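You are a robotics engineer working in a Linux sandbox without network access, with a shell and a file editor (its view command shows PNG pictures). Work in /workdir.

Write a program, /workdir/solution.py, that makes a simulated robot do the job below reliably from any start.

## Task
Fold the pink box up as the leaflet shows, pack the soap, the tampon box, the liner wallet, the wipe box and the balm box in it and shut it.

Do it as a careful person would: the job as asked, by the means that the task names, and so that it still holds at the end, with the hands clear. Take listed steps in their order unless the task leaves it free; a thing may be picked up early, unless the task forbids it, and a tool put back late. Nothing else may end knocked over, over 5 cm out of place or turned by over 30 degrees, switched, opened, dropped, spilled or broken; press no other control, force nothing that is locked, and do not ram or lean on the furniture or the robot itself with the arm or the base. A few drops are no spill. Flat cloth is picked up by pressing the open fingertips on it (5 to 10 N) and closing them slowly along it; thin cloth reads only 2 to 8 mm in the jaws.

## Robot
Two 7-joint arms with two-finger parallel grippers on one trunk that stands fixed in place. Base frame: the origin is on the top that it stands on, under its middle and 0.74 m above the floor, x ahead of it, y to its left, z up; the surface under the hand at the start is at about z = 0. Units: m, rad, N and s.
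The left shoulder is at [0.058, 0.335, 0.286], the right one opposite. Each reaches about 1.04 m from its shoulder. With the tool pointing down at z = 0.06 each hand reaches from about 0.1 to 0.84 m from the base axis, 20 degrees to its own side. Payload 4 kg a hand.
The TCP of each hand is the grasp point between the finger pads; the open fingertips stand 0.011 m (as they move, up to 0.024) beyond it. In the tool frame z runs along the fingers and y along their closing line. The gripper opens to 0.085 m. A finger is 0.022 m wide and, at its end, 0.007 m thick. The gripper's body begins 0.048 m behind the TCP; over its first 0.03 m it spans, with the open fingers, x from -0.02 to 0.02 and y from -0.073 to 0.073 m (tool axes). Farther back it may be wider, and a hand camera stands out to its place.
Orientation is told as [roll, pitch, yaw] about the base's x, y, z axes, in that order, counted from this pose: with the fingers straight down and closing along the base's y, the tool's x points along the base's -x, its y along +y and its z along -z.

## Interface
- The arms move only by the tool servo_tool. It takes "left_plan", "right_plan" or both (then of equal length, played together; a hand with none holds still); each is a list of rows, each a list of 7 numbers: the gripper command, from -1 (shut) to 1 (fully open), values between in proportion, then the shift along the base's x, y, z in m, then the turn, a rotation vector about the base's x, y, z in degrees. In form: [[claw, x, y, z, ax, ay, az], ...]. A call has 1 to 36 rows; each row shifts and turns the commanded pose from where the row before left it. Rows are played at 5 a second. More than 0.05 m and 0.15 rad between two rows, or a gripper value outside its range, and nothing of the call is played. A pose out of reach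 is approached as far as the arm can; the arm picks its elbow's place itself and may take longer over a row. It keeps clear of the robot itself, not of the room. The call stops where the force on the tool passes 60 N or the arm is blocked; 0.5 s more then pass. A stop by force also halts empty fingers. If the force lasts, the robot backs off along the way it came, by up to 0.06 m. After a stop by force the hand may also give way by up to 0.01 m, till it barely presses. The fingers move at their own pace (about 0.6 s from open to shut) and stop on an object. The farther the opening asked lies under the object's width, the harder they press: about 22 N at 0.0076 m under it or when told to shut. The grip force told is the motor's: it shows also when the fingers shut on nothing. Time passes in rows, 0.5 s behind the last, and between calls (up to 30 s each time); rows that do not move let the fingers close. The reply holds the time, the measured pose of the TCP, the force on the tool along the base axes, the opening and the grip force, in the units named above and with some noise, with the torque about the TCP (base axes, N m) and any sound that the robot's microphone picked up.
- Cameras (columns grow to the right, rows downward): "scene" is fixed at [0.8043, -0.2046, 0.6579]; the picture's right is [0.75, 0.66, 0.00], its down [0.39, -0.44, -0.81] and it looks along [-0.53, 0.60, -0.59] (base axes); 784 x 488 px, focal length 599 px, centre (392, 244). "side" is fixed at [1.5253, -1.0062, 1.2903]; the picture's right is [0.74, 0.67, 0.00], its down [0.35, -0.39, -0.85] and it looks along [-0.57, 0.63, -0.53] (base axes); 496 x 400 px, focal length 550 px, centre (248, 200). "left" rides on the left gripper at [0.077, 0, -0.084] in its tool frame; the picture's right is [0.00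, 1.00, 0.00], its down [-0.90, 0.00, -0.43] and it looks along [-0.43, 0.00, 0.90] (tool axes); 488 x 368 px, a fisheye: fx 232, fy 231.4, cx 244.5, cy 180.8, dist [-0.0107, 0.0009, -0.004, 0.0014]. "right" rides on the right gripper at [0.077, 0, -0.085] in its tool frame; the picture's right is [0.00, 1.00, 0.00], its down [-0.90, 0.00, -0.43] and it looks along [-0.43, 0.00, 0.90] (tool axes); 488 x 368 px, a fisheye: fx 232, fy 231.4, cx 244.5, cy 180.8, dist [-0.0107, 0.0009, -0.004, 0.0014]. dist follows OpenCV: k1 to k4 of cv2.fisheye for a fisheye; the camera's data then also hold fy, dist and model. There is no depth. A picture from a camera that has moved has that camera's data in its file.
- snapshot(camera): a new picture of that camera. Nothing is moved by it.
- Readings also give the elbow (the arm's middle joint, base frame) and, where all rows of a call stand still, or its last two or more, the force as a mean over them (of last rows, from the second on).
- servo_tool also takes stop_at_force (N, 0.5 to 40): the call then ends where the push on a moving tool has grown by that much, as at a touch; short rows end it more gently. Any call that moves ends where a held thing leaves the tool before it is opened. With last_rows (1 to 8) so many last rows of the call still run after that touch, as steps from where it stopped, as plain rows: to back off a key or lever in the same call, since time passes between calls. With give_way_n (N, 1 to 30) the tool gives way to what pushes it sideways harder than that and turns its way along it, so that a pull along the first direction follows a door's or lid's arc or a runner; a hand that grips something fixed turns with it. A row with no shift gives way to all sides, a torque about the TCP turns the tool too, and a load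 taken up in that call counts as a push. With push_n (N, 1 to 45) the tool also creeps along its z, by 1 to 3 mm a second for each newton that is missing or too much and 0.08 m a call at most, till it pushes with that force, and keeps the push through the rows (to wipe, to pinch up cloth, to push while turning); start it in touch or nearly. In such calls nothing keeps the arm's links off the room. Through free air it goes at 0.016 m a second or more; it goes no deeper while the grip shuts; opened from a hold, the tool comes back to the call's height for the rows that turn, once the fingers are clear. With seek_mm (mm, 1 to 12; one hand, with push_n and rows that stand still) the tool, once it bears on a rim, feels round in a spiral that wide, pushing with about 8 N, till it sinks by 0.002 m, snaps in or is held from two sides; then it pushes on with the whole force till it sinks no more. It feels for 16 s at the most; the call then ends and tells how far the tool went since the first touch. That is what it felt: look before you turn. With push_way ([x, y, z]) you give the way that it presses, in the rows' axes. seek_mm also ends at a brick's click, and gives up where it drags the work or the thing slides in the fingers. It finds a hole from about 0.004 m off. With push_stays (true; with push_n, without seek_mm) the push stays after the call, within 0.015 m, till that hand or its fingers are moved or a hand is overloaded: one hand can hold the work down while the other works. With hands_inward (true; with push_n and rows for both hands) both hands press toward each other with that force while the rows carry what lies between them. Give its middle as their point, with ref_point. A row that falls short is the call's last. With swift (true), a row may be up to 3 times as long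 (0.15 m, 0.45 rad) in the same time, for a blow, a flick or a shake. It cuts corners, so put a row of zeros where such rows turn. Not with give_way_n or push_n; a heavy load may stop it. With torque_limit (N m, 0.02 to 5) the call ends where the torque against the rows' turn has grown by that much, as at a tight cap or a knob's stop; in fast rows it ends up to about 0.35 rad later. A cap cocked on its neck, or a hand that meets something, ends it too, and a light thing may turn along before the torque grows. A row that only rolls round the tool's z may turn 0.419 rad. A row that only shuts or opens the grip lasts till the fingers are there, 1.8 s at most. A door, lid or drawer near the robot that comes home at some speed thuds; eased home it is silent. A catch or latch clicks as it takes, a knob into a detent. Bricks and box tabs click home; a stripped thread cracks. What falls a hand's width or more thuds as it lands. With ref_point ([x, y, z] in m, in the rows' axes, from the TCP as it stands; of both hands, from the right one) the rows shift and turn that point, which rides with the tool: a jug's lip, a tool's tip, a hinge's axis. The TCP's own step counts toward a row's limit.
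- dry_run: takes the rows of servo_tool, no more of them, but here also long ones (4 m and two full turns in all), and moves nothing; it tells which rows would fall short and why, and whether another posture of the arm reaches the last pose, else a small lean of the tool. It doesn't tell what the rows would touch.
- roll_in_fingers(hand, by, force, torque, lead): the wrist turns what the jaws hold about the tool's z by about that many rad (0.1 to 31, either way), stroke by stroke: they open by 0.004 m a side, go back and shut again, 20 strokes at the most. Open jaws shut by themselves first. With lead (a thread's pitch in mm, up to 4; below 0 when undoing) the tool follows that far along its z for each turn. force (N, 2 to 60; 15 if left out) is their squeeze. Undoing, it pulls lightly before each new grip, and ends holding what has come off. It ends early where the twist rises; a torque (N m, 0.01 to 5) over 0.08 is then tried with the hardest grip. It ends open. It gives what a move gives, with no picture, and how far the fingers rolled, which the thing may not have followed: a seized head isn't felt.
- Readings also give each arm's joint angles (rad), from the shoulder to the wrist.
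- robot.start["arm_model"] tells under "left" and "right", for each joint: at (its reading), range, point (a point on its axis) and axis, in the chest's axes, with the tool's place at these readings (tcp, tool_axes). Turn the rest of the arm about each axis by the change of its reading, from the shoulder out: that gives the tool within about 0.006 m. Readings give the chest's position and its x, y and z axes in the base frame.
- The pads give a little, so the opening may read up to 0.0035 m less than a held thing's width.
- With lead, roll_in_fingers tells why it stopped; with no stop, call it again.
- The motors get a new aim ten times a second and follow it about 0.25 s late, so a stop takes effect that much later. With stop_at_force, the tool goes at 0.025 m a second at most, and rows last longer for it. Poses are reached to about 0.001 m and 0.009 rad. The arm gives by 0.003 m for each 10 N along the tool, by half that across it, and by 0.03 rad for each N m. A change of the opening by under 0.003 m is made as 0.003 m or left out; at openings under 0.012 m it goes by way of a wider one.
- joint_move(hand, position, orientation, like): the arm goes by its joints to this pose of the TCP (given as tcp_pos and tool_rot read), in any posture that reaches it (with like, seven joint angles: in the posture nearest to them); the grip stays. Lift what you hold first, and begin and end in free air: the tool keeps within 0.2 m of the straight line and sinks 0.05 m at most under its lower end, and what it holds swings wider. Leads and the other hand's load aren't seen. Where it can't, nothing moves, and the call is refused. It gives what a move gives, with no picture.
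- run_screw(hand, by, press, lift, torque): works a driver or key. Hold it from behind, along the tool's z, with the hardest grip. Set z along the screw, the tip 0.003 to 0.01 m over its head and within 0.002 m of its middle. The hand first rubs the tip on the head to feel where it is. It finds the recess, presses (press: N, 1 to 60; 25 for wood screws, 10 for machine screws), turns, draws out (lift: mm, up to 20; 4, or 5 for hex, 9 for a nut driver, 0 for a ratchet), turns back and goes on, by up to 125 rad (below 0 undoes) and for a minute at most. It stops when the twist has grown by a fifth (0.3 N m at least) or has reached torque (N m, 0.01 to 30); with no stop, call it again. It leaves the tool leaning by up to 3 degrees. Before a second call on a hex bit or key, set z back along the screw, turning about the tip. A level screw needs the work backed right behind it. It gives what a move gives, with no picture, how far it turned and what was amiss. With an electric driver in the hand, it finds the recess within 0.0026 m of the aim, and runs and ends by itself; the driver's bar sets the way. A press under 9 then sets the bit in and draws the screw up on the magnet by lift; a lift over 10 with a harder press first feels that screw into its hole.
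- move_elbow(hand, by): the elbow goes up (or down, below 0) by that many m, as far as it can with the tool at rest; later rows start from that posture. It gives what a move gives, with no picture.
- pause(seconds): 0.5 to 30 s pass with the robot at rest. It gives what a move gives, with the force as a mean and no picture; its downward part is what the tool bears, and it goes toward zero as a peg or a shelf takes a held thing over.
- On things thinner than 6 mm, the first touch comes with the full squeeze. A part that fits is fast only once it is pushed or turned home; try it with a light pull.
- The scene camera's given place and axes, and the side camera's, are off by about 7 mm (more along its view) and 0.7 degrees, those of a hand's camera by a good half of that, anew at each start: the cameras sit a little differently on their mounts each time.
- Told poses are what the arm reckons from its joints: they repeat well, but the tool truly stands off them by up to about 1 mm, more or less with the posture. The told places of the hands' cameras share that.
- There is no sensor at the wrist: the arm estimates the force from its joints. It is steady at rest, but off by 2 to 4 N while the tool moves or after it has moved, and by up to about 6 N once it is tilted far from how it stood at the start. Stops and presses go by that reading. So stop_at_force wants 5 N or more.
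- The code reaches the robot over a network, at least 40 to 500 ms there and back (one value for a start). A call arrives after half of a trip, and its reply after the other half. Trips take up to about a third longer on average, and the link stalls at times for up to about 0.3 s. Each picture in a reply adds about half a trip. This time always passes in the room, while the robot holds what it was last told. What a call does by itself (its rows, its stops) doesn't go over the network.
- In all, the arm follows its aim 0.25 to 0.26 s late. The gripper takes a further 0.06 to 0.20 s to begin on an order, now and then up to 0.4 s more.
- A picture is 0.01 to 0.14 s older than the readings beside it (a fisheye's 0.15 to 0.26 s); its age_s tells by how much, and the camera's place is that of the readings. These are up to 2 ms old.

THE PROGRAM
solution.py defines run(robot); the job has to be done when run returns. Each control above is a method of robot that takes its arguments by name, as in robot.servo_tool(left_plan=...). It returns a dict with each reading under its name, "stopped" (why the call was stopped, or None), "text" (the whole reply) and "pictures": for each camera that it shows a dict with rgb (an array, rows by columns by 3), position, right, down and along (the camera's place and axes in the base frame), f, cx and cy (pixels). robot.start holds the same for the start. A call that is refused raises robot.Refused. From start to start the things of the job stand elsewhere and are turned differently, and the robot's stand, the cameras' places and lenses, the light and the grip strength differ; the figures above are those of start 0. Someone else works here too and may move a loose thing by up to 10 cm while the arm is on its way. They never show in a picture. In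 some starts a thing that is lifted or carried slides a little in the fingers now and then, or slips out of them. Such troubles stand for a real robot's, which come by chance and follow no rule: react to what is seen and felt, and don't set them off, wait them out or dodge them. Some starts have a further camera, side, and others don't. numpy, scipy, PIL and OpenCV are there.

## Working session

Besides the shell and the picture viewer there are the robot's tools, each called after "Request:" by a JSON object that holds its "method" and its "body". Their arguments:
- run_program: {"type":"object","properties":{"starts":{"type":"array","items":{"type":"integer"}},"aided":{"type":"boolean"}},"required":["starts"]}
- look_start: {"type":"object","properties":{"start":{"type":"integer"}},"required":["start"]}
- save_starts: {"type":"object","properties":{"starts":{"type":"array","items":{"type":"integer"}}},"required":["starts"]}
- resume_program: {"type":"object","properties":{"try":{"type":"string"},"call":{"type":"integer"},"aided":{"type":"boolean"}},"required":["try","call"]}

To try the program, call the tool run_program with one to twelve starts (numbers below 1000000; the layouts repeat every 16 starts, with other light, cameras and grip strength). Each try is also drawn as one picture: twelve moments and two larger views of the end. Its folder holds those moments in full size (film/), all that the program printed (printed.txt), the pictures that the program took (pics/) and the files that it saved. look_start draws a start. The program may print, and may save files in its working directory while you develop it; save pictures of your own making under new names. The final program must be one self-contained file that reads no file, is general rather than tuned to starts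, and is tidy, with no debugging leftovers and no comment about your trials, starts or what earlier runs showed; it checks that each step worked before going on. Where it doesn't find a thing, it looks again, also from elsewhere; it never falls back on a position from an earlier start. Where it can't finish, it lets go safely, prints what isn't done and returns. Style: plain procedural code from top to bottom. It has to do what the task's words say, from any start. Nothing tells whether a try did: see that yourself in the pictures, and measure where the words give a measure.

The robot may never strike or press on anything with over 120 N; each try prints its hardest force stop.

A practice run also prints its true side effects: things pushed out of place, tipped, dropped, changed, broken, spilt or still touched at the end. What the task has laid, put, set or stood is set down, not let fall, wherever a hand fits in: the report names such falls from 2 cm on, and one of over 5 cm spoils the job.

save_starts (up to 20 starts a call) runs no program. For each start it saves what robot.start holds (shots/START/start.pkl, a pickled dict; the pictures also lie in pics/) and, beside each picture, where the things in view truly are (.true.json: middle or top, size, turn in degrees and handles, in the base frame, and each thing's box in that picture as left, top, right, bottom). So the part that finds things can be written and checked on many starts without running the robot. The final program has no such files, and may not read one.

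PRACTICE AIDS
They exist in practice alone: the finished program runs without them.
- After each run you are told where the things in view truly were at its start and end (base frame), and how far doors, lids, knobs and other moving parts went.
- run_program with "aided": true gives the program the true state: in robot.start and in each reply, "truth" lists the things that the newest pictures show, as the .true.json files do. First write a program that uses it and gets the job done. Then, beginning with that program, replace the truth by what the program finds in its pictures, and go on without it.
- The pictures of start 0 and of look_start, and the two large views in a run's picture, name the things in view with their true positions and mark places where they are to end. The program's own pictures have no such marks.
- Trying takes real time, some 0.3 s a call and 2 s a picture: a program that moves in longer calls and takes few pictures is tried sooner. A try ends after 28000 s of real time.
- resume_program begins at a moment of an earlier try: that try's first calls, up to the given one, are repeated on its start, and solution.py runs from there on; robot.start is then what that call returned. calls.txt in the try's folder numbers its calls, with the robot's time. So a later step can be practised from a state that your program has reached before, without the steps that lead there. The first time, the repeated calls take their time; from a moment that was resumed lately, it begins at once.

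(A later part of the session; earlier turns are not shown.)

```bash
cd /workdir && cat src/b_vision.py
```

```text
# ------------------------------------------------------------------ shapes

def dense(corners, spacing):
    """Points along a polygon's outline, anticlockwise."""
    corners = np.array(corners, float)
    if cv2.contourArea(corners.astype(np.float32), True) < 0:
        corners = corners[::-1]
    return np.vstack([np.linspace(a, b, 1 + int(np.linalg.norm(b - a) / spacing), endpoint=False)
                      for a, b in zip(corners, np.roll(corners, -1, axis=0))])


def carton_panels():
    """For each panel: the one it hangs on, a point and the axis of its crease, its outline."""
    def whole(*half):
        return list(half) + [(-x, y) for x, y in half[::-1]]

    panels = {
        "floor": (None, (0, 74), (-1, 0), whole((111.5, -74), (111.5, 74))),
        "front wall": ("floor", (0, -74), (-1, 0), whole((113, -74), (113, -119))),
        "wall top": ("front wall", (0, -119), (-1, 0), whole((108.5, -119), (108.5, -126))),
        "inner wall": ("wall top", (0, -126), (-1, 0),
                       whole((108.5, -126), (106.5, -169.5), (78, -169.5), (78, -172.5),
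                             (44, -172.5), (44, -169.5))),
        "back wall": (None, (0, 74), (1, 0), whole((113, 74), (113, 119))),
        "lid": ("back wall", (0, 119), (1, 0), whole((107.1, 119), (107.1, 257))),
        "flap": ("lid", (0, 257), (1, 0), whole((104, 257), (98, 278), (90, 294.5))),
    }
    side = np.array([(111.5, -70.8), (156.8, -70.8), (156.8, 70.8), (111.5, 70.8)])
    front_ear = np.array([(114.3, -70.8), (155, -70.8), (155, -108), (145, -129.5),
                          (114.3, -129.5)])
    back_ear = np.array([(114.3, 70.8), (155, 70.8), (155, 101), (145, 122), (114.3, 124)])
    wing = np.array([(107.1, 124), (113, 125), (119, 127.5), (125, 133), (131, 140),
                     (137, 149), (144, 163), (144, 237), (107.1, 252)])
    for s in HANDS:
        panels["side", s] = ("floor", (111.5 * s, 0), (0, -s), side * (s, 1))
        panels["front ear", s] = (("side", s), (0, -70.8), (-1, 0), front_ear * (s, 1))
        panels["back ear", s] = (("side", s), (0, 70.8), (1, 0), back_ear * (s, 1))
        panels["wing", s] = ("lid", (107.1 * s, 0), (0, -s), wing * (s, 1))
    return {name: (parent, np.r_[point, 0], np.r_[axis, 0],
                   np.pad(dense(outline, 6), ((0, 0), (0, 1))))
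            for name, (parent, point, axis, outline) in panels.items()}


PANELS = carton_panels()


def carton_faces(box):
    """Both faces of each panel; `box` holds x, y, yaw and the angles of the creases."""
    frames = {None: (rotation(0, 0, box["yaw"]), np.array([box["x"], box["y"], 1.5]))}
    faces = []
    for name, (parent, point, axis, outline) in PANELS.items():
        turn, shift = frames[parent]
        folded = turn @ rotation(*(axis * box.get(name, 0.0)))
        frames[name] = folded, shift + (turn - folded) @ point
        middle = outline @ folded.T + frames[name][1]
        faces += [middle + 1.5 * folded[:, 2], middle[::-1] - 1.5 * folded[:, 2]]
    return faces


def thing_faces(thing):
    """The six faces of a thing; it holds x, y, yaw, its size as it lies and its bottom's z."""
    top = np.pad(dense([(-1, -1), (1, -1), (1, 1), (-1, 1)], 0.15), ((0, 0), (0, 1)),
                 constant_values=1)
    cube = [np.roll(face, k, axis=1) for face in (top, -top[::-1]) for k in range(3)]
    turn = rotation(0, 0, thing["yaw"])
    return [((face + (0, 0, 1)) * thing["size"] / 2) @ turn.T
            + (thing["x"], thing["y"], thing["z"]) for face in cube]


def faces_of(body):
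    return carton_faces(body) if body["name"] == "box" else thing_faces(body)


# ------------------------------------------------------------------ vision

def camera_frame(view, mount=None):
    """Place and axes of a view's camera, corrected for how it sits on its mount."""
    mount = state["mount"][view["hand"]] if mount is None else mount
    axes = np.column_stack([view["right"], view["down"], view["along"]])
    return 1000 * np.array(view["position"]) + axes @ mount[:3], axes @ rotation(*mount[3:])


def distorted(view, angle):
    return angle * np.polyval(np.r_[np.array(view["dist"])[::-1], 1], np.minimum(angle, 1.4) ** 2)


def project(view, points, mount=None):
    place, axes = camera_frame(view, mount)
    ray = (points - place) @ axes
    radius = np.hypot(ray[:, 0], ray[:, 1]) + 1e-9
    scale = distorted(view, np.arctan2(radius, ray[:, 2])) / radius
    return ray[:, :2] * scale[:, None] * (view["f"], view["fy"]) + (view["cx"], view["cy"])


def sample(image, pixels, outside=0):
    return ndimage.map_coordinates(image, pixels.T[::-1], cval=outside,
                                   order=int(image.dtype == np.float32))


def table_grid(z, step):
    """Points over all of the table that matters, as an array of rows along x."""
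    x, y = np.meshgrid(np.arange(-40, 660, step), np.arange(-440, 840, step))
    return np.dstack([x, y, np.full(x.shape, z)]).astype(float)


def log_colours(view):
    return np.log(cv2.GaussianBlur(view["rgb"].astype(np.float32), (0, 0), 0.7) + 4)


def table_grey(views):
    """The table's colour in a camera: the commonest one that is not pink."""
    points = table_grid(0, 10).reshape(-1, 3)
    points = points[(abs(points[:, 0] - 280) < 160) & (abs(points[:, 1] - 180) < 500)]
    seen = np.vstack([np.column_stack([sample(plane, project(view, points))
                                       for plane in cv2.split(log_colours(view))])
                      for view in views])
    seen = seen[(seen[:, 1] > np.log(55)) & (seen[:, 0] - seen[:, 1] < 0.14)]
    green = np.median(seen[:, 1])
    return (np.median(seen - seen[:, 1:2], axis=0) + green).astype(np.float32)


def segment(view):
    """Add to a view a mask for each colour, and one of what the hands or glare hide."""
    colours = log_colours(view) - state["grey"][view["hand"]]
    tint = colours[..., 0] - colours[..., 1], colours[..., 2] - colours[..., 1]
    hue, saturation, light = bearing(tint), np.hypot(*tint), colours.max(axis=2)
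    view["masks"] = {}
    for name, (middle, leeway, least) in COLOUR.items():
        mask = (abs(wrap(hue - middle)) < leeway) & (saturation > least) & (light > -1)
        if name != "box":
            mask = ndimage.binary_fill_holes(mask)
        mask = cv2.morphologyEx(mask.astype(np.uint8), cv2.MORPH_OPEN, np.ones((3, 3)))
        view["masks"][name] = cv2.morphologyEx(mask, cv2.MORPH_CLOSE, np.ones((5, 5))) > 0
    plain = ~np.any(list(view["masks"].values()), axis=0)
    dark = ndimage.binary_opening(plain & (light < -0.8), np.ones((7, 7)))
    view["glare"] = ndimage.binary_opening(plain & (light > 0.5), np.ones((3, 3)))
    view["hidden"] = ndimage.binary_dilation(dark, iterations=4, border_value=1)
    return view


def snapshot(hand):
    play()
    reply = state["robot"].snapshot(camera=NAME[hand])
    return dict(reply["pictures"][NAME[hand]], hand=hand)


def picture(hand):
    return segment(snapshot(hand))


def unseen(view, name):
    """Where a view cannot tell whether that body is there."""
    if name == "box":
        covers = np.any([view["masks"][thing] for thing in SIZE], axis=0)
    else:
        covers = view["glare"]
    return view["hidden"] | (cv2.dilate(covers.astype(np.uint8), np.ones((5, 5))) > 0)


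def draw(view, faces, zoom=1):
    """The silhouette of the faces, and their outlines in pixels (None if turned away)."""
    pixels = np.split(project(view, np.vstack(faces)), np.cumsum([len(f) for f in faces])[:-1])
    outlines = [p if cv2.contourArea(p.astype(np.float32), True) < 0 else None for p in pixels]
    image = np.zeros(np.multiply(view["rgb"].shape[:2], zoom), np.uint8)
    for outline in outlines:
        if outline is not None:
            cv2.fillPoly(image, [np.round(outline * zoom * 8).astype(np.int32)], 1, shift=3)
    return image, outlines


def overlaps(views, bodies):
    """For each guess at one body, how well its silhouette covers its colour (0 to 1)."""
    name = bodies[0]["name"]
    shapes = [faces_of(body) for body in bodies]
    both, either = np.zeros(len(bodies)), np.ones(len(bodies))
    for view in views:
        drawn = [draw(view, faces)[0] > 0 for faces in shapes]
        near = cv2.dilate(np.any(drawn, axis=0).astype(np.uint8), np.ones((31, 31))) > 0
        counts = near & ~unseen(view, name)
        mask = view["masks"][name] & counts
        both += [np.count_nonzero(image & mask) for image in drawn]
        either += [np.count_nonzero(image & counts | mask) for image in drawn]
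    return both / either


def best_of(views, body, changes):
    """The body with that one of the changes which suits the views best."""
    bodies = [{**body, **change} for change in changes]
    return bodies[int(np.argmax(overlaps(views, bodies)))]


def edge_distance(view, name):
    """Signed distance from the edge of a colour, and its two slopes."""
    mask = view["masks"][name].astype(np.uint8)
    outside, inside = (cv2.distanceTransform(m, cv2.DIST_L2, cv2.DIST_MASK_PRECISE).clip(0, 999)
                       for m in (1 - mask, mask))
    distance = cv2.GaussianBlur(outside - inside + mask - np.float32(0.5), (0, 0), 1)
    return [distance, *np.gradient(distance)[::-1]]


def match_edges(view, body, field, reach):
    """Pair the points of a body's silhouette with the seen edge.

    Gives their numbers, their outward normals and the pixels where they belong.
    """
    faces = faces_of(body)
    image, outlines = draw(view, faces, zoom=4)
    starts = np.cumsum([0] + [len(face) for face in faces])
    shown = [(start, outline) for start, outline in zip(starts, outlines) if outline is not None]
    numbers = np.concatenate([start + np.arange(len(outline)) for start, outline in shown])
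    pixels = np.vstack([outline for _, outline in shown])
    along = np.vstack([np.roll(o, -1, axis=0) - np.roll(o, 1, axis=0) for _, o in shown])
    normals = along[:, ::-1] * (-1, 1) / (np.linalg.norm(along, axis=1)[:, None] + 1e-9)
    distance, *slope = (sample(plane, pixels, 999) for plane in field)
    slope = np.column_stack(slope)
    targets = pixels - distance[:, None] * slope
    blind = unseen(view, body["name"])
    good = (abs(distance) < reach) & (np.sum(slope * normals, axis=1) > 0.75)
    good &= ~sample(blind, pixels, 1) & ~sample(blind, targets, 1)
    for beyond in (0.45, 2, 4):
        good &= sample(image, 4 * (pixels + beyond * normals), 1) == 0
    return numbers[good], normals[good], targets[good]


def fit(views, body, leeway, calibrate=False):
    """Adjust the entries of a body named in `leeway` till its outline lies on the seen one.

    With `calibrate`, the mounts of the two cameras are adjusted along with it.
    """
    keys = list(leeway)
    spread = np.r_[list(leeway.values()), 0.7, [4, 4, 4, 0.4, 0.4, 0.4] * 2 * calibrate]
    first = np.r_[[body[key] for key in keys], 0.0,
                  np.ravel([state["mount"][h] for h in HANDS if calibrate])]
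    fields = [edge_distance(view, body["name"]) for view in views]

    def unpack(values):
        mounts = dict(zip(HANDS, values[-12:].reshape(2, 6))) if calibrate else state["mount"]
        return {**body, **dict(zip(keys, values))}, values[len(keys)], mounts

    def misses(values, pairs):
        guess, halo, mounts = unpack(values)
        points = np.vstack(faces_of(guess))
        return halo + np.concatenate([
            np.sum((project(view, points[numbers], mounts[view["hand"]]) - targets) * normals, 1)
            for view, (numbers, normals, targets) in zip(views, pairs)])

    values = first
    for reach in (24, 24, 16, 12, 8, 6, 4, 3, 3, 3):
        pairs = [match_edges(view, unpack(values)[0], field, reach)
                 for view, field in zip(views, fields)]
        miss = misses(values, pairs)
        slopes = np.column_stack([(misses(values + 0.01 * step, pairs) - miss) / 0.01
                                  for step in np.diag(spread)])
        weighted = slopes.T / ((reach / 4) ** 2 + miss ** 2)
        values = values - spread * np.linalg.solve(weighted @ slopes + np.eye(len(spread)),
                                                   weighted @ miss + (values - first) / spread)
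        state["mount"] = unpack(values)[2]
    body = unpack(values)[0]
    return {**body, "match": overlaps(views, [body])[0]}


def seen_from_above(views, name, grid):
    """For each grid point: 1 where the views show that colour, -1 where they show another."""
    points = grid.reshape(-1, 3)
    votes = np.array([sample(((2 * view["masks"][name] - 1) * ~unseen(view, name)).astype(np.int8),
                             project(view, points)) for view in views])
    mean = votes.sum(axis=0) / np.maximum(1, abs(votes).sum(axis=0))
    return mean.reshape(grid.shape[:2]).astype(np.float32)


def rough_place(views, body, z, yaws):
    """The body put where its footprint best covers its colour, anywhere on the table."""
    step = 4
    grid = table_grid(z, step)
    evidence = seen_from_above(views, body["name"], grid)
    found = []
    for yaw in yaws:
        faces = faces_of({**body, "x": 0, "y": 0, "yaw": yaw})
        half = int(abs(np.vstack(faces)[:, :2]).max() / step) + 6
        footprint = np.zeros((2 * half + 1, 2 * half + 1), np.float32)
        for face in faces:
            cv2.fillPoly(footprint, [np.round(face[:, :2] / step + half).astype(np.int32)], 1)
        rim = cv2.dilate(footprint, np.ones((11, 11))) - cv2.dilate(footprint, np.ones((5, 5)))
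        score = cv2.filter2D(evidence, -1, footprint / footprint.sum() - 0.7 * rim / rim.sum(),
                             borderType=cv2.BORDER_CONSTANT)
        x, y, _ = grid.reshape(-1, 3)[np.argmax(score)]
        found.append({**body, "x": x, "y": y, "yaw": yaw, "match": score.max()})
    return max(found, key=lambda guess: guess["match"])


PLACE = {"x": 20, "y": 20, "yaw": 10}


def find_thing(views, name):
    """Where and how a thing lies, or None if the views do not show it."""
    grid = table_grid(15, 4)
    patches, count = ndimage.label(seen_from_above(views, name, grid) > 0)
    areas = 16 * np.bincount(patches.ravel(), minlength=count + 2)[1:]
    areas[areas > 14000] = 0
    if areas.max() < 350:
        return None
    x, y, _ = grid[patches == np.argmax(areas) + 1].mean(axis=0)
    on_card = np.all(abs(to_box((x, y))) < (111, 80))
    a, b, c = SIZE[name]
    found = []
    for size in dict.fromkeys([(a, b, c), (a, c, b), (b, c, a)]):
        thing = {"name": name, "x": x, "y": y, "z": 3 * on_card, "size": size}
        thing = best_of(views, thing, [{"yaw": yaw} for yaw in range(0, 180, 10)])
        for turn in (0, 90):
            found.append(fit(views, {**thing, "yaw": thing["yaw"] + turn}, PLACE))
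        if max(guess["match"] for guess in found) > 0.88:
            break
    return max(found, key=lambda guess: guess["match"] + 0.08 * (guess["size"] == SIZE[name]))
```

```bash
cd /workdir && cat src/c_things.py src/e_main.py
```

```text
# ----------------------------------------------------------------- looking

def survey():
    """Pictures of the whole table from both hands, from three sides."""
    views = []
    rise(130)
    for left, right in (((340, 520, 250, 90), (330, 130, 250, 90)),
                        ((340, 480, 250, 0), (290, 150, 190, 0)),
                        ((340, 370, 190, -90), (330, -50, 250, -90))):
        move(LEFT, left + (0, 0, OPEN), right + (0, 0, OPEN))
        views += [snapshot(hand) for hand in HANDS]
    return views


def find_everything():
    """Find the flat carton and the things, and calibrate the hands' cameras on the carton."""
    views = [dict(state["robot"].start["pictures"][NAME[hand]], hand=hand) for hand in HANDS]
    for _ in range(3):
        views += survey()
        state["mount"] = {hand: np.zeros(6) for hand in HANDS}
        state["grey"] = {hand: table_grey([view for view in views if view["hand"] == hand])
                         for hand in HANDS}
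        views = [segment(view) for view in views]
        blank = rough_place(views, {"name": "box"}, 3, range(-90, 270, 6))
        state["box"] = fit(views, blank, PLACE, calibrate=True)
        state["things"] = {name: find_thing(views, name) for name in SIZE}
        if state["box"]["match"] > 0.85 and all(state["things"].values()):
            return
        views = []
    raise RuntimeError("the flat box and the five things were not all found")


def rest_pose(hand):
    """Beside the box, out of the other hand's way."""
    x, y = place_of(state["box"])
    return np.array([max(x, 350), y + 220 * hand, 150, 90 * hand, 0, 0, here(hand)[6]])


def locate(view, folds):
    """Update the box's place and the angles of the named creases; False if it is not there."""
    box = fit([view], state["box"], PLACE)
    for name in folds:
        box = best_of([view], box, [{}] + [{name: angle} for angle in range(0, 101, 10)])
    box = fit([view], box, {**PLACE, **dict.fromkeys(folds, 8)})
    if box["match"] > 0.85:
        state["box"] = box
    return box["match"] > 0.85


def look(hand, *folds, y=0):
    """Look at the box from above, and measure the angles of the named creases."""
    for attempt in range(3):
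        rise(75)
        move(hand, pose(hand, (-10, y, 165 + 25 * attempt), opening=OPEN), rest_pose(-hand))
        view = picture(hand)
        if locate(view, folds):
            return [state["box"][name] for name in folds]
        views = [segment(view) for view in survey()] if attempt else [view]
        yaws = state["box"]["yaw"] + np.arange(-48, 49, 6)
        state["box"] = rough_place(views, state["box"], 10, yaws)
    raise RuntimeError("the box is not to be seen in the shape that it should have")


# -------------------------------------------------------------- the things

# For each thing, its place in the box and the offset at which it comes down.
SLOT = {"soap": ((-8, -23), (0, 0)), "tampon box": ((-71, -16), (-5, 0)),
        "liner wallet": ((45, 31), (0, 7)), "wipe box": ((-30, 35), (-3, 7)),
        "balm box": ((63, -23), (5, 0))}

# Places beside the work area, where things are put out of the way.
SIDINGS = {RIGHT: [(365, -325), (410, -250), (315, -250), (315, -325), (410, -325)],
           LEFT: [(370, 480), (370, 400), (370, 570)]}
WORK_HALF_WIDTH = 205


def hand_for(thing):
    return LEFT if thing["y"] > 150 else RIGHT


def footprint(thing):
    corners = dense([(-1, -1), (1, -1), (1, 1), (-1, 1)], 0.25) * thing["size"][:2] / 2
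    return turned(corners, thing["yaw"]) + place_of(thing)


def clearance(points, name):
    """The least distance of the points from the other things and from the box's walls."""
    blocks = [(place_of(thing), thing["yaw"], thing["size"][:2])
              for thing in state["things"].values() if thing["name"] != name]
    if state["box"].get("front wall", 0) > 45:
        walls = [((0, -71), (226, 10))]
        walls += [((111.5 * s, 0), (3, 148)) for s in HANDS]
        walls += [((86 * s, 71), (51, 3)) for s in HANDS]
        blocks += [(to_base(middle), frame_yaw(), size) for middle, size in walls]
    return min((abs(turned(points - middle, -yaw)) - np.divide(size, 2)).max(axis=1).min()
               for middle, yaw, size in blocks)


def finger_points(grip):
    """Points around the two fingers, seen from above."""
    points = [(x, s * (grip[6] / 2 + y)) for x in (-11, 0, 11) for y in (0, 5, 10, 15)
              for s in HANDS]
    return turned(points, grip[3]) + grip[:2]


def grip_pose(place, thing, heading, lean, opening):
    """Jaws around a thing at that place, with the wrist leaning along the heading."""
    z = thing["z"] + max(thing["size"][2] - 14, 3 + HALF_FINGER * sin(abs(lean)))
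    return np.r_[place, z, heading, lean * toward(heading), opening]


def choose_grip(hand, thing):
    """The best heading and lean to take a thing with, and its width across the jaws."""
    grips = []
    for quarter in range(4):
        heading = wrap(thing["yaw"] + 90 * quarter)
        width = thing["size"][1 - quarter % 2]
        for lean in range(-33, 34, 3):
            grip = grip_pose(place_of(thing), thing, heading, lean, min(OPEN, width + 16))
            if in_reach(hand, grip):
                cramped = max(0, 3 - clearance(finger_points(grip), thing["name"]))
                turn = abs(heading - here(hand)[3])
                cost = abs(lean) + 22 * (quarter % 2) + 10 * cramped + turn / 20
                grips.append((cost, heading, lean, width))
    if not grips:
        raise RuntimeError("the %s is out of reach" % thing["name"])
    return min(grips)[1:]


def travel(hand, target, other=None):
    """Queue a straight move that is bent outward where it would pass close to the shoulder."""
    path = np.linspace(here(hand), target, 5)
    shoulder = state["shoulder"][hand][:2]
    radius = np.linalg.norm(path[:, :2] - shoulder, axis=1)
    least = np.minimum(np.linspace(radius[0], radius[-1], 5), 275)
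    path[:, :2] = shoulder + (path[:, :2] - shoulder) * np.maximum(1, least / radius)[:, None]
    move(hand, path[1:] if np.any(least > radius + 1) else target, other)


def search(name):
    """Look all over the table for a thing that is not where it was."""
    views = [segment(view) for view in survey()]
    thing = find_thing(views, name)
    if not thing:
        raise RuntimeError("the %s was not found" % name)
    state["things"][name] = thing
    move_both(rest_pose)


def approach(name):
    """Hover over a thing till it is seen to lie where it was expected; gives hand and grip."""
    for _ in range(6):
        thing = state["things"][name]
        hand = hand_for(thing)
        heading, lean, _ = choose_grip(hand, thing)
        hover = grip_pose(place_of(thing), thing, heading, lean, OPEN)
        hover[:3] -= 85 * tool_axes(*hover[3:6])[:, 2]
        rise(90)
        if np.linalg.norm(here(-hand)[:2] - hover[:2]) < 300:
            move(-hand, [370, thing["y"] - 320 * hand, 150, -90 * hand, 0, 0, OPEN])
        travel(hand, hover)
        views = [picture(hand)]
        seen = find_thing(views, name)
        if not seen or seen["match"] < 0.85 or seen["size"] != SIZE[name]:
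            move(hand, hover + np.r_[-50 * toward(heading), 70, 0, 0, 0, 0])
            seen = find_thing(views + [picture(hand)], name)
        if not seen or seen["match"] < 0.5:
            search(name)
            continue
        state["things"][name] = seen
        grip = choose_grip(hand, seen)
        if np.linalg.norm(place_of(seen) - place_of(thing)) < 12 and abs(grip[0] - heading) < 15:
            return hand, grip
    raise RuntimeError("the %s could not be made out" % name)


def holds(hand, width):
    return abs(gap(hand) - width + 1) < 4.5


def pick_up(hand, name, heading, lean, width):
    """Take a thing and lift it just over the others; False if it is not in the jaws."""
    thing = state["things"][name]
    around = grip_pose(place_of(thing), thing, heading, lean, min(OPEN, width + 16))
    move(hand, around + 55 * UP)
    move(hand, around, speed=90)
    if play():
        move(hand, [here(hand, opening=width - 10)] * 3)
        play()
        if holds(hand, width):
            move(hand, here(hand) + 33 * UP, speed=120)
            return play(carrying=True) and holds(hand, width)
    move(hand, [here(hand, opening=around[6])] * 3)
    return False


def put_down(hand, width, target, offset=(0, 0)):
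    """Lower the held thing beside the target, slide it there and let go."""
    beside = target + np.r_[offset, 0, 0, 0, 0, 0]
    move(hand, [beside + 2 * UP, target], speed=80)
    arrived = play(carrying=True) and holds(hand, width)
    move(hand, [here(hand, opening=width + 5)] * 3)
    move(hand, here(hand, z=90))
    return arrived


def over_walls(hand, target):
    """Queue the carrying of a thing to above the target: low, and higher only at the box."""
    path = np.linspace(here(hand), target, 13)
    high = np.all(abs(to_box(path[:, :2]) - (0, 90)) < (190, 240), axis=1)
    high &= state["box"].get("front wall", 0) > 45
    path[:, 2] = target[2] + np.where(high, 56, 33)
    steps = np.flatnonzero(high[1:] != high[:-1])
    for index in sorted({0, *steps, *(steps + 1), 12}):
        travel(hand, path[index])


def set_aside(hand, name, heading, lean, width):
    """Move a thing to a free place beside the work area, where it is easy to take."""
    thing = state["things"][name]
    options = []
    for rank, place in enumerate(SIDINGS[hand]):
        yaw = 90 * hand
        for turn in (0, -180 * hand):
            moved = {**thing, "x": place[0], "y": place[1], "z": 0, "yaw": yaw}
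            facing = yaw + turn - 90 * hand * (width != thing["size"][1])
            target = grip_pose(place, moved, facing, lean, width + 16)
            if in_reach(hand, target):
                room = clearance(np.vstack([footprint(moved), finger_points(target)]), name)
                options.append((rank + 0.5 * bool(turn) - 10 * min(room, 6), target, moved))
    if not options:
        raise RuntimeError("there is no place for the %s within reach" % name)
    _, target, moved = min(options, key=lambda option: option[0])
    target[6] = width - 10
    if pick_up(hand, name, heading, lean, width):
        over_walls(hand, target)
        if play(carrying=True) and holds(hand, width) and put_down(hand, width, target):
            state["things"][name] = moved
            return
    recover(hand, name, width)


def recover(hand, name, width):
    """After a carry that went wrong, let go and find out where the thing is."""
    if holds(hand, width):
        move(hand, here(hand, z=state["things"][name]["size"][2] - 10), speed=40)
        play()
        move(hand, [here(hand, opening=width + 8)] * 3)
    move(hand, [here(hand, z=90), here(hand, z=170, opening=OPEN)])
    seen = find_thing([picture(hand)], name)
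    if seen and seen["match"] > 0.6:
        state["things"][name] = seen
    else:
        search(name)


def clear_work_area():
    """Put aside the things that lie where the box is to be folded."""
    for _ in range(10):
        in_the_way = [thing for thing in state["things"].values()
                      if abs(footprint(thing)[:, 1]).min() < WORK_HALF_WIDTH]
        if in_the_way:
            name = min(in_the_way, key=lambda thing: thing["y"])["name"]
            hand, grip = approach(name)
            set_aside(hand, name, *grip)
            continue
        rise(90)
        move(RIGHT, (320, -110, 220, -90, 0, 0, OPEN))
        view = picture(RIGHT)
        for name in SIZE:
            seen = find_thing([view], name)
            if seen and seen["match"] > 0.75 and hand_for(seen) == RIGHT:
                state["things"][name] = seen
        if all(abs(footprint(thing)[:, 1]).min() >= WORK_HALF_WIDTH
               for thing in state["things"].values()):
            return
    raise RuntimeError("the work area could not be cleared")


def is_packed(thing):
    """Whether a thing lies flat in its own place in the box."""
    miss = to_box(place_of(thing)) - SLOT[thing["name"]][0]
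    return (thing["size"] == SIZE[thing["name"]] and np.all(abs(miss) < 7)
            and abs(to_box(footprint(thing))[:, 0]).max() < 100
            and abs(wrap(thing["yaw"] - frame_yaw(), 180)) < 12)


def pack(name):
    """Put a thing in its place in the box."""
    slot, offset = SLOT[name]
    for _ in range(7):
        hand, (heading, lean, width) = approach(name)
        thing = state["things"][name]
        if is_packed(thing):
            return
        if width != SIZE[name][1] or abs(lean) > 16:
            set_aside(hand, name, heading, lean, width)
            continue
        target = grip_pose(to_base(slot), {**thing, "z": 3}, frame_yaw() - 90 + 90 * hand, lean,
                           width - 10)
        offset_in_base = turned(offset, frame_yaw())
        if pick_up(hand, name, heading, lean, width):
            over_walls(hand, target + np.r_[offset_in_base, 0, 0, 0, 0, 0])
            if (play(carrying=True) and holds(hand, width)
                    and put_down(hand, width, target, offset_in_base)):
                move(hand, pose(hand, (hand * slot[0] - 45, 0, 130), opening=OPEN))
                view = picture(hand)
                locate(view, ())
                state["things"][name] = find_thing([view], name) or thing
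                if is_packed(state["things"][name]):
                    return
                continue
        recover(hand, name, width)
    raise RuntimeError("the %s could not be put in its place" % name)


def pack_things():
    state["box"].update({"floor": 0, "back wall": 14, "lid": 3})
    look(RIGHT, "back wall", "flap", y=30)
    move(LEFT, (370, 330, 150, 90, 0, 0, OPEN))
    for name in SIZE:
        pack(name)
        hand = RIGHT if here(RIGHT)[1] > -150 else LEFT
        move(hand, (370, 300 * hand, 110, 90 * hand, 0, 0, OPEN))


# ----------------------------------------------------------------- the job

STEPS = [("finding the box and the things", find_everything),
         ("clearing the work area", clear_work_area),
         ("folding the sides", fold_sides),
         ("folding the ears", fold_ears),
         ("folding the front wall", fold_front),
         ("folding the back wall and the flap", fold_back),
         ("folding the wings", fold_wings),
         ("packing the things", pack_things),
         ("shutting the lid", shut_lid)]


def wake_up(robot):
    start = robot.start
    state.clear()
    state.update(robot=robot, reply=start, heard="", queue=[], aim={}, pose={}, shoulder={})
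    for hand in HANDS:
        shoulder = np.array(start["arm_model"][NAME[hand]]["point"][1])
        state["shoulder"][hand] = 1000 * (shoulder + start["chest position"])
        adopt_measured(hand, min(OPEN, gap(hand)))


def let_go():
    """Open the fingers where they are, and take the hands up."""
    play()
    move_both(lambda h: [here(h, opening=min(OPEN, gap(h) + 20))] * 3)
    rise(160)
    play()


def run(robot):
    wake_up(robot)
    for number, (_, step) in enumerate(STEPS):
        try:
            step()
        except (RuntimeError, robot.Refused) as trouble:
            let_go()
            print("Stopped: %s." % trouble)
            print("Not done: %s." % ", ".join(title for title, _ in STEPS[number:]))
            return
    let_go()
    print("The box is folded, packed and shut.")
```

```bash
cd /workdir && cat src/d_carton.py
```

```text
# -------------------------------------------------------------- the carton

# How far ahead of the robot the box's middle lies: with the inner wall's edge
# past the table's edge, with the front wall on the table, and with the lid in reach.
X_ROLL, X_PRESS, X_LID = 385, 372, 400
TOE, HEEL = (-75.5, 0), (74, 1.5)  # the floor's front and back edge, as (Y, Z)


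def behind_panel(angle, radius):
    """A point on the outer face of a raised panel, as (distance from its crease, height)."""
    return (radius * cos(angle) + 1.5 * sin(angle),
            max(0.3, 1.5 + radius * sin(angle) - 1.5 * cos(angle)))


def lift_panel(hand, finger, length):
    """Queue the raising of a panel that lies flat on the table.

    finger(d, z) is the pose with the fingers' edge at d from the crease. They
    press on the panel's edge and take it up by friction. It springs back, but
    stays high enough for them to get under it and push it upright.
    """
    press = 12
    move(hand, [finger(length + 6, -1), finger(length - press, -1)],
         [here(-hand), here(-hand) + finger(press / 4, 0) - finger(0, 0)], speed=50)
    move(hand, [finger(*((length - press + angle / 25) * toward(angle)))
                for angle in (5.5, 11, 17, 24.5, 33.5, 43, 52, 61)], speed=60)
    move(hand, [finger(length + 5, 0.8 * length), finger(length + 5, 2)], speed=150)
    move(hand, [finger(length - 7, 2)]
         + [finger((length - 5) * cos(angle), length * sin(angle) - 11)
            for angle in range(25, 86, 10)], speed=70)


def floor_hold(hand, x, y, out):
    """Shut fingers on the box's floor, the wrist leaning forward too if the reach needs it."""
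    for forward in range(0, 31, 3):
        hold = pose(hand, (x, y, 0), bearing((out, -forward)), out, -forward)
        if in_reach(hand, hold):
            break
    return hold


def side_finger(hand, distance, z):
    return pose(hand, (111.5 + distance, 0, z), edge=-1)


def side_over(hand):
    return [side_finger(hand, *behind_panel(angle, 32)) for angle in (100, 115, 130, 140, 150)]


def side_release(hand):
    path = [side_finger(hand, *behind_panel(*at)) for at in ((120, 36), (90, 38), (62, 44))]
    return path + [path[-1] + 40 * UP]


def side_of(hand):
    """The name of the side that lies toward a hand."""
    return "side", hand if sin(state["box"]["yaw"]) > 0 else -hand


def fold_side(hand):
    """Fold a side up and over, while the other hand holds the floor down."""
    side, length = side_of(hand), 45.3

    def finger(distance, z):
        return side_finger(hand, distance, z)

    for _ in range(4):
        hold = floor_hold(-hand, 25, 0, 12)
        move(hand, [finger(length + 6, 70), finger(length + 6, 8)], [hold + 70 * UP, hold + 8 * UP])
        move(-hand, hold - 7 * UP, speed=40)
        lift_panel(hand, finger, length)
        move(hand, side_over(hand), speed=70)
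        move(hand, side_release(hand), [here(-hand)] * 3 + [hold + 75 * UP], speed=150)
        play()
        state["box"][side] = 70
        if look(hand, side)[0] > 50:
            return
    raise RuntimeError("a side did not come up")


def drag_box(hand, x, y, yaw):
    """Queue the move of a hand that grips the box, which brings the box to that place."""
    box, grip = state["box"], here(hand)
    turn = wrap(yaw - box["yaw"] - 45) + 45  # a half turn swings the lid round by the left
    for part in np.linspace(0, 1, 2 + int(abs(turn) / 8))[1:]:
        place = turned(grip[:2], part * turn, place_of(box)) + part * ((x, y) - place_of(box))
        move(hand, np.r_[place, grip[2], grip[3] + part * turn, turned(grip[4:6], part * turn), 0],
             speed=110)
    box.update(x=x, y=y, yaw=yaw)


def box_is_at(x):
    box = state["box"]
    return abs(box["x"] - x) < 8 and abs(box["y"]) < 12 and abs(wrap(box["yaw"] - 90)) < 4


def holds_card(hand, thickness):
    return abs(gap(hand) - thickness) < 1.4 + thickness / 6


def bring_box():
    """Take the carton by its raised side to between the arms, with its lid toward the robot."""
    hand = RIGHT
    side = side_of(hand)
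    for _ in range(4):
        box = state["box"]
        angle = np.clip(box[side], 55, 85)
        above, grip = (pose(hand, (111.5 + up * cos(angle), 20, 1.5 + up * sin(angle)), FRONT,
                            90 - angle, opening=40) for up in (75, 15))
        move(hand, above, (380, 470, 150, 90, 0, 0, 0) if hand == RIGHT else rest_pose(RIGHT))
        move(hand, grip, speed=120)
        move(hand, [here(hand, opening=0)] * 3, speed=60)
        if play() and holds_card(hand, 3):
            turn = wrap(90 - box["yaw"], 180)
            drag_box(hand, X_ROLL, 0.6 * box["y"], box["yaw"] + 0.4 * turn)
            drag_box(hand, X_ROLL, 0, box["yaw"] + 0.6 * turn)
            drag_box(hand, X_ROLL, 0, 90)
            play()
        move(hand, [here(hand, opening=30)] * 2, speed=100)
        move(hand, here(hand) - np.r_[60 * tool_axes(*here(hand)[3:6])[:, 2], 0, 0, 0, 0])
        flat = LEFT if side_of(RIGHT) == side else RIGHT
        look(flat, side)
        if box_is_at(X_ROLL):
            return flat
        hand = -flat
    raise RuntimeError("the box could not be brought between the arms")


def fold_sides():
    """Steps 1 and 2: both sides up, and held over till their creases have set."""
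    look(RIGHT)
    fold_side(RIGHT)
    fold_side(bring_box())
    for _ in range(3):
        move_both(lambda h: [side_finger(h, 43, 85), side_finger(h, 40, 32)])
        move_both(lambda h: [side_finger(h, *behind_panel(a, 33)) for a in (60, 80)] + side_over(h),
                  speed=70)
        if play():
            wait(20)
            move_both(side_release, speed=100)
        state["box"].update({("side", s): 85 for s in HANDS})
        if min(look(LEFT, ("side", LEFT), ("side", RIGHT))) > 76:
            return
    raise RuntimeError("the sides do not stay up")


def sweep_ears(hand):
    """Sweep the two ears of a side in, and on against that side so that they stay in."""
    hold = floor_hold(-hand, 50, 0, 15)
    for end in (1, -1):
        arc = [pose(hand, (111.5 - radius * sin(angle), end * (70.8 + radius * cos(angle)), 7))
               for angle, radius in ((-45, 47), (-25, 38), (0, 37), (25, 38), (50, 38), (75, 38),
                                     (100, 38), (125, 38))]
        if end > 0:
            move(hand, [arc[0] + 60 * UP, arc[0]], [hold + 70 * UP, hold + 8 * UP], speed=200)
            move(-hand, hold - 6 * UP, speed=40)
        else:
            move(hand, [arc[0] + 53 * UP, arc[0]], speed=200)
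        move(hand, arc[1:] + [pose(hand, (x, end * 36, 7)) for x in (90, 94, 94)], speed=100)
        move(hand, [pose(hand, (88, end * 34, 20)), pose(hand, (88, end * 30, 60))], speed=200)
    upright = ((140, 60), (140, 33), (121, 33), (121, 33), (140, 40), (140, 75))
    move(hand, [pose(hand, (x, 0, z)) for x, z in upright],
         [here(-hand)] * 5 + [hold + 75 * UP], speed=200)
    play()


def fold_ears():
    """Step 3: the four ears in."""
    for hand in HANDS:
        ears = ("front ear", hand), ("back ear", hand)
        for _ in range(3):
            sweep_ears(hand)
            state["box"].update(dict.fromkeys(ears, 89))
            if min(look(hand, ("side", hand), *ears)) > 65:
                break
        else:
            raise RuntimeError("the ears do not stay in")


def on_inner_wall(front, curl, radius):
    """(Y, Z) of a point on the inner wall, which is curled by `curl` from the front wall."""
    point = (45 * toward(front) + 7 * toward(front + min(0.8 * curl, 95))
             + radius * toward(front + curl) + 1.5 * toward(front + curl - 90))
    return np.array([-74 - point[0], 1.5 + point[1]])


def roll_front():
    """Raise the front wall, roll it over the ears and pin the inner wall's edge on the floor."""
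    def finger(point, edge=1, back=0):
        return pose(RIGHT, (50, *point), FRONT, back=back, edge=-edge)

    hold = floor_hold(LEFT, 65, 35, 15)
    move(RIGHT, [finger((-179, 80)), finger((-179, 8))], [hold + 80 * UP, hold + 8 * UP])
    move(RIGHT, finger((-179, -12)), hold - 8 * UP, speed=50)
    move(RIGHT, finger((-161.5, -12)), speed=50)
    for front, curl, under in ((2, 3, 8), (4, 6, 8), (9, 12, 7), (16, 18, 6), (26, 20, 5),
                               (38, 20, 4), (50, 20, 3), (62, 20, 3)):
        move(RIGHT, finger(on_inner_wall(front, curl, 43.5) + (under, -12)), speed=60 + front)
    move(RIGHT, [finger(on_inner_wall(*at)) for at in ((76, 22, 31), (89, 28, 32))], speed=100)
    for front, curl, radius, edge, back in (
            (89, 45, 32, 1, 5), (89, 60, 32, 1, 10), (89, 75, 32, 1, 15), (85, 90, 32, 1, 20),
            (85, 104, 32, 1, 26), (85, 118, 32, 1, 32), (87, 130, 34, 1, 32),
            (90, 150, 21, -1, 30), (90, 160, 28, -1, 25)):
        move(RIGHT, finger(on_inner_wall(front, curl, radius), edge, back), speed=40)
    move(RIGHT, [finger((-52, 12), -1, 17), finger((-47, 6), -1, 9), finger((-46, -2), -1, 2)],
         speed=40)
    return play()


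def wall_jaws(hand, outer, opening, z=7):
    """Jaws across the front wall, with the outer pad at that Y."""
    return pose(hand, (58, outer + opening / 2, z), out=8, opening=opening)


def pinch_front(hand, leave=None):
    """Squeeze the inner wall against the front wall; the other hand leaves in between."""
    move(hand, [here(hand, z=max(65, here(hand)[2])), wall_jaws(hand, -90, 64, 65)])
    move(hand, wall_jaws(hand, -90, 64), speed=120)
    move(hand, [wall_jaws(hand, -77, 50)] + [wall_jaws(hand, -76, 33)] * 2, speed=60)
    if leave is not None:
        move(-hand, leave)
    move(hand, [wall_jaws(hand, -74, 20)] + [wall_jaws(hand, -70.5, 0)] * 4, speed=60)
    return play() and holds_card(hand, 9.5)


def seat_tabs():
    """Press on the wall's top, which drives the tabs into their slots."""
    move_both(lambda h: [pose(h, (60, -71, z), out=12) for z in (75, 53)])
    move_both(lambda h: pose(h, (60, -71, 40), out=12), speed=40)
    play()


def fold_front():
    """Steps 4 and 5: the front wall up, rolled over and locked."""
    state["heard"] = ""
    for attempt in range(3):
        rolled = roll_front()
        away = [pose(RIGHT, (50, -28, 12), FRONT), pose(RIGHT, (60, -20, 70), FRONT, out=8)]
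        shut = rolled and pinch_front(LEFT, away)
        if rolled and not shut and gap(LEFT) > 12:
            shut = pinch_front(RIGHT)
            move(RIGHT, [here(RIGHT, opening=36)] * 3 + [here(RIGHT, z=70, opening=36)])
        if shut:
            drag_box(LEFT, X_PRESS, 0, 90)
        move(LEFT, [here(LEFT, opening=36)] * 3, speed=60)
        rise(75)
        if shut:
            seat_tabs()
        state["box"].update({"front wall": 90, "wall top": 90, "inner wall": 90})
        state["box"].update({("side", s): 90 for s in HANDS})
        if look(LEFT, "front wall")[0] > 78 and "click" in state["heard"]:
            return
        break
    raise RuntimeError("the front wall did not lock")


def pitched(hand, point, pitch, out=0, opening=0):
    """Jaws across Y: the hand leans outward, and is then pitched toward the lid."""
    heading, lean = heading_and_lean(rotation(-pitch, 0, 0) @ tool_axes(0, out, 0))
    return pose(hand, point, heading, *lean, opening=opening)


def tray_grip(tilt, opening=0, above=0):
    """The left hand on the front wall of the tray, tipped onto its toe (or heel, below 0)."""
    point = turned((-70.5, 12 + above), tilt, TOE if tilt > 0 else HEEL)
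    return pitched(LEFT, (30, *point), -tilt, 10, opening)


def flap_grip(tilt, angle, radius=190, opening=0):
    """The right hand on the straight flap, with the back wall at that angle to the tray."""
    point = turned(HEEL, tilt, TOE) + radius * toward(tilt + angle)
    return pitched(RIGHT, (35, *point), np.clip(90 - tilt - angle, -12, 18), 0, opening)


def fold_back():
    """Step 6 and the flap of step 7. It ends with the right hand holding the lid down.

    The tray is tipped back to start the crease, and forward to offer the flap
    to the right hand. That raises the back wall, and lays the lid down again
    with the flap upright.
    """
    for _ in range(3):
        waiting = pose(RIGHT, (200, 0, 250), opening=80)
        move(LEFT, tray_grip(0, 30, 58), waiting)
        move(LEFT, [tray_grip(0, 30)] + [tray_grip(0)] * 4, speed=120)
        if play() and holds_card(LEFT, 9.5):
            drag_box(LEFT, X_LID, 0, 90)
            move(LEFT, [tray_grip(tilt) - 2 * UP for tilt in range(-8, -49, -8)])
            move(LEFT, [tray_grip(tilt) for tilt in (*range(-40, 1, 8), *np.arange(7.5, 46, 7.5))])
            over = flap_grip(45, 15, 250, 80)
            beside = pose(RIGHT, (110, 80, 340), opening=80)
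            move(RIGHT, [beside, over])
            move(RIGHT, [flap_grip(45, 15, opening=80)] + [flap_grip(45, 15)] * 3)
            if play() and holds_card(RIGHT, 3):
                break
            move(RIGHT, [here(RIGHT, opening=80), over, beside, waiting])
            move(LEFT, [tray_grip(tilt) for tilt in range(40, -1, -8)])
        move(LEFT, [here(LEFT, opening=30)] * 3)
        state["box"]["back wall"] = 13
        look(LEFT, "back wall", y=30)
    else:
        raise RuntimeError("the lid could not be taken by its flap")
    path = np.linspace((45, 15), (0, 93), 10)[1:]
    move(LEFT, [tray_grip(tilt) for tilt, _ in path], [flap_grip(*at, 191) for at in path])
    move(RIGHT, [flap_grip(0, angle, 191) for angle in (100, 108)])
    move(RIGHT, [pose(RIGHT, (35, 74 + 184 * cos(angle), 7.5 + 184 * sin(angle)))
                 for angle in range(90, -1, -10)])
    move(RIGHT, here(RIGHT) - 9 * UP, speed=40)
    move(LEFT, [tray_grip(tilt) for tilt in (-8, -16, -22)] + [tray_grip(-22, 50)] * 3
         + [tray_grip(-22, 50, 60)], speed=150)
    if not (play() and holds_card(RIGHT, 3)):
        raise RuntimeError("the lid slipped from the fingers")
    state["box"].update({"floor": 17, "back wall": 0, "flap": 90})


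def look_at_wing(hand):
    """Look at the lid while the other hand holds it down; gives the wing's angle."""
    wing = "wing", hand
    state["box"].setdefault(wing, 0)
    for z in (150, 190):
        move(hand, [here(hand, z=max(75, here(hand)[2])), pose(hand, (95, 130, z), opening=OPEN)])
        if locate(picture(hand), ("floor", "flap", wing)):
            return state["box"][wing]
    raise RuntimeError("the lid is not to be seen where it is held")


def fold_wing(hand):
    """Fold a wing right over onto the lid, from where it springs back to just past upright."""
    length = 36.8

    def finger(distance, z):
        return pose(hand, (107.1 + distance, 215, z + 1.2), back=-12, edge=-1)

    look_at_wing(hand)
    for _ in range(4):
        move(hand, [finger(length + 6, 75), finger(length + 6, 8)])
        lift_panel(hand, finger, length)
        move(hand, [finger(*behind_panel(angle, 25)) for angle in (100, 115, 130, 145, 160)]
             + [finger(-25, 1)] * 8, speed=70)
        move(hand, [finger(*behind_panel(130, 28)), finger(*behind_panel(95, 30)), finger(8, 32)],
             speed=150)
        play()
        state["box"]["wing", hand] = 95
        if look_at_wing(hand) > 72:
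            return
    raise RuntimeError("a wing of the lid did not come up")


def fold_wings():
    """The rest of step 7: each hand folds its wing while the other holds the lid down."""
    fold_wing(LEFT)
    hold = pose(LEFT, (55, 205, 0), out=6)
    move(LEFT, [hold + 75 * UP, hold + 10 * UP])
    move(LEFT, hold - 7 * UP, speed=40)
    move(RIGHT, [here(RIGHT, z=8)] + [here(RIGHT, z=8, opening=40)] * 2)
    state["box"]["flap"] = 52
    fold_wing(RIGHT)
    move(LEFT, hold + 75 * UP, speed=80)


def on_lid(rise_angle, radius, off):
    """(Y, Z) of a point `off` the outer face of the lid, which stands open by rise_angle."""
    return np.array([74, 46.5]) + turned((-radius, 1.5 + off), -rise_angle)


def lid_finger(point, back=0):
    return pose(RIGHT, (0, *point), FRONT, back=back, edge=1)


def lid_press(angle, radius, off=0):
    back = min(36, 0.8 * (90 - angle))
    return lid_finger(on_lid(angle, radius, off + 22 * max(0, sin(back - angle))), back)


def behind_lid(*angles):
    """The right fingers under the lid's far end, as it swings up about the floor's back edge."""
    return [lid_finger((74 + 184 * cos(angle), 184 * sin(angle) - 26 + angle / 8))
            for angle in angles]


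def front_finger(y, z, forward=8):
    return pose(LEFT, (0, y, z), FRONT, back=-forward, edge=-1)


def centre_box():
    """Draw the box by its front wall to where that wall stands on the table."""
    def jaws(z, opening):
        return pitched(LEFT, (55, -70.5, z), 0, 10, opening)

    move(LEFT, [jaws(130, 28), jaws(60, 28)])
    move(LEFT, [jaws(14, 28)] + [jaws(14, 0)] * 4, speed=120)
    if play() and holds_card(LEFT, 9.5):
        drag_box(LEFT, X_PRESS, 0, 90)
    move(LEFT, [here(LEFT)] * 2 + [here(LEFT, opening=28)] * 3 + [here(LEFT, z=70, opening=28)])


def lid_path(rise_angle):
    """The right hand's way of pushing the lid up and over.

    The back wall has to be upright before the lid comes down, or the wings
    land on the ears. So a lid whose crease is already bent is pushed at its foot.
    """
    if rise_angle < 36:
        return [lid_press(38, 124)] * 2
    if state["box"]["lid"] > 30:
        points = [turned(on_lid(40, 18, -1), -angle, HEEL) for angle in (55, 35, 18, 0)]
        points.append(on_lid(39, 60, -1))
        return [lid_finger(point, 28) for point in points] + [lid_press(36, 110, -1)]
    if rise_angle > 140:
        path = [lid_finger((284, 2)), lid_finger((264, 4))] + behind_lid(*range(20, 91, 10))
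    else:
        path = behind_lid(*np.linspace(min(160 - rise_angle, 70), 90, 6))
    return path + [lid_press(angle, 124, -1) for angle in (80, 70, 60, 50, 38)]


def swing_lid(rise_angle):
    """The left hand presses on the front wall, while the right one brings the lid over."""
    path = lid_path(rise_angle)
    hold, before = (pose(LEFT, (15, *point), FRONT, 6, -28, edge=1)
                    for point in ((-81, 45), (-100, 60)))
    move(LEFT, [pose(LEFT, (150, -100, 90), -40), before],
         [here(RIGHT, z=max(150, path[0][2] + 100)),
          path[0] + (0, -170, 110, 0, 0, 0, 0), path[0] + 110 * UP, path[0]])
    if rise_angle >= 36:
        move(LEFT, hold + 8 * UP)
        if not press(LEFT, hold - 3 * UP, 20):
            move(LEFT, [hold + 8 * UP, before], path[0] + 110 * UP)
            return False
    move(RIGHT, path[1:] + path[-1:], speed=150)
    move(LEFT, [here(LEFT, z=max(here(LEFT)[2], hold[2] + 4)), before, front_finger(-108, 64)])
    return play()


def tuck_lid():
    """Bring the lid down, while the left hand bends its flap in and guides it behind the wall."""
    move(RIGHT, [lid_press(28, 118, -1), lid_press(26, 90, -1)] + [lid_press(20, 90, -1)] * 2,
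         front_finger(-104, 72))
    move(LEFT, [front_finger(-90, 72), front_finger(-74, 64)], speed=50)
    for y, z, angle in ((-47, 60, 20), (-47, 57, 10), (-57, 58, 7), (-80, 62, 3)):
        move(LEFT, [front_finger(y, z, 14)] * 2, lid_press(angle, 90, -1), speed=40)
    move(LEFT, front_finger(-130, 70, 14))
    move(RIGHT, [lid_press(2, 112, -1)] + [lid_press(-2, 112, -1)] * 3, speed=60)
    play()


def leave_lid():
    """Take the hands away so that a lid which has not caught opens gently."""
    move(RIGHT, [lid_press(45, 90, 5), lid_press(90, 90, 30)] + behind_lid(45),
         [front_finger(-130, 70, 14), pose(LEFT, (90, -130, 80), -40)])


def lid_rise():
    """By what angle the lid stands open, as the two hands see it from the sides."""
    for attempt in range(3):
        move_both(lambda h: [pose(h, (190, to_box(here(h)[:2])[1], 130), -45),
                             pose(h, (170, 10, 150 + 30 * attempt), opening=OPEN)])
        views = [picture(hand) for hand in HANDS]
        shapes = [{"back wall": back, "lid": lid, "flap": 90 if lid == 90 else 52}
                  for back in (14, 35, 50, 65, 78, 89) for lid in range(0, back + 12, 10)]
        box = state["box"]
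        for _ in range(2):
            box = fit(views, best_of(views, box, shapes), {**PLACE, "back wall": 5, "lid": 8})
        if box["match"] > 0.85:
            state["box"] = box
            return 180 - box["back wall"] - box["lid"]
        state["box"] = rough_place(views, box, 25, box["yaw"] + np.arange(-48, 49, 6))
    raise RuntimeError("the box is not to be seen in the shape that it should have")


def shut_lid():
    """Step 8: the lid shut, with its wings and flap inside the walls."""
    for _ in range(8):
        angle = lid_rise()
        if angle < 5:
            return
        if angle > 70 and not box_is_at(X_PRESS):
            centre_box()
        elif swing_lid(angle):
            tuck_lid()
            leave_lid()
    raise RuntimeError("the lid does not stay shut")
```

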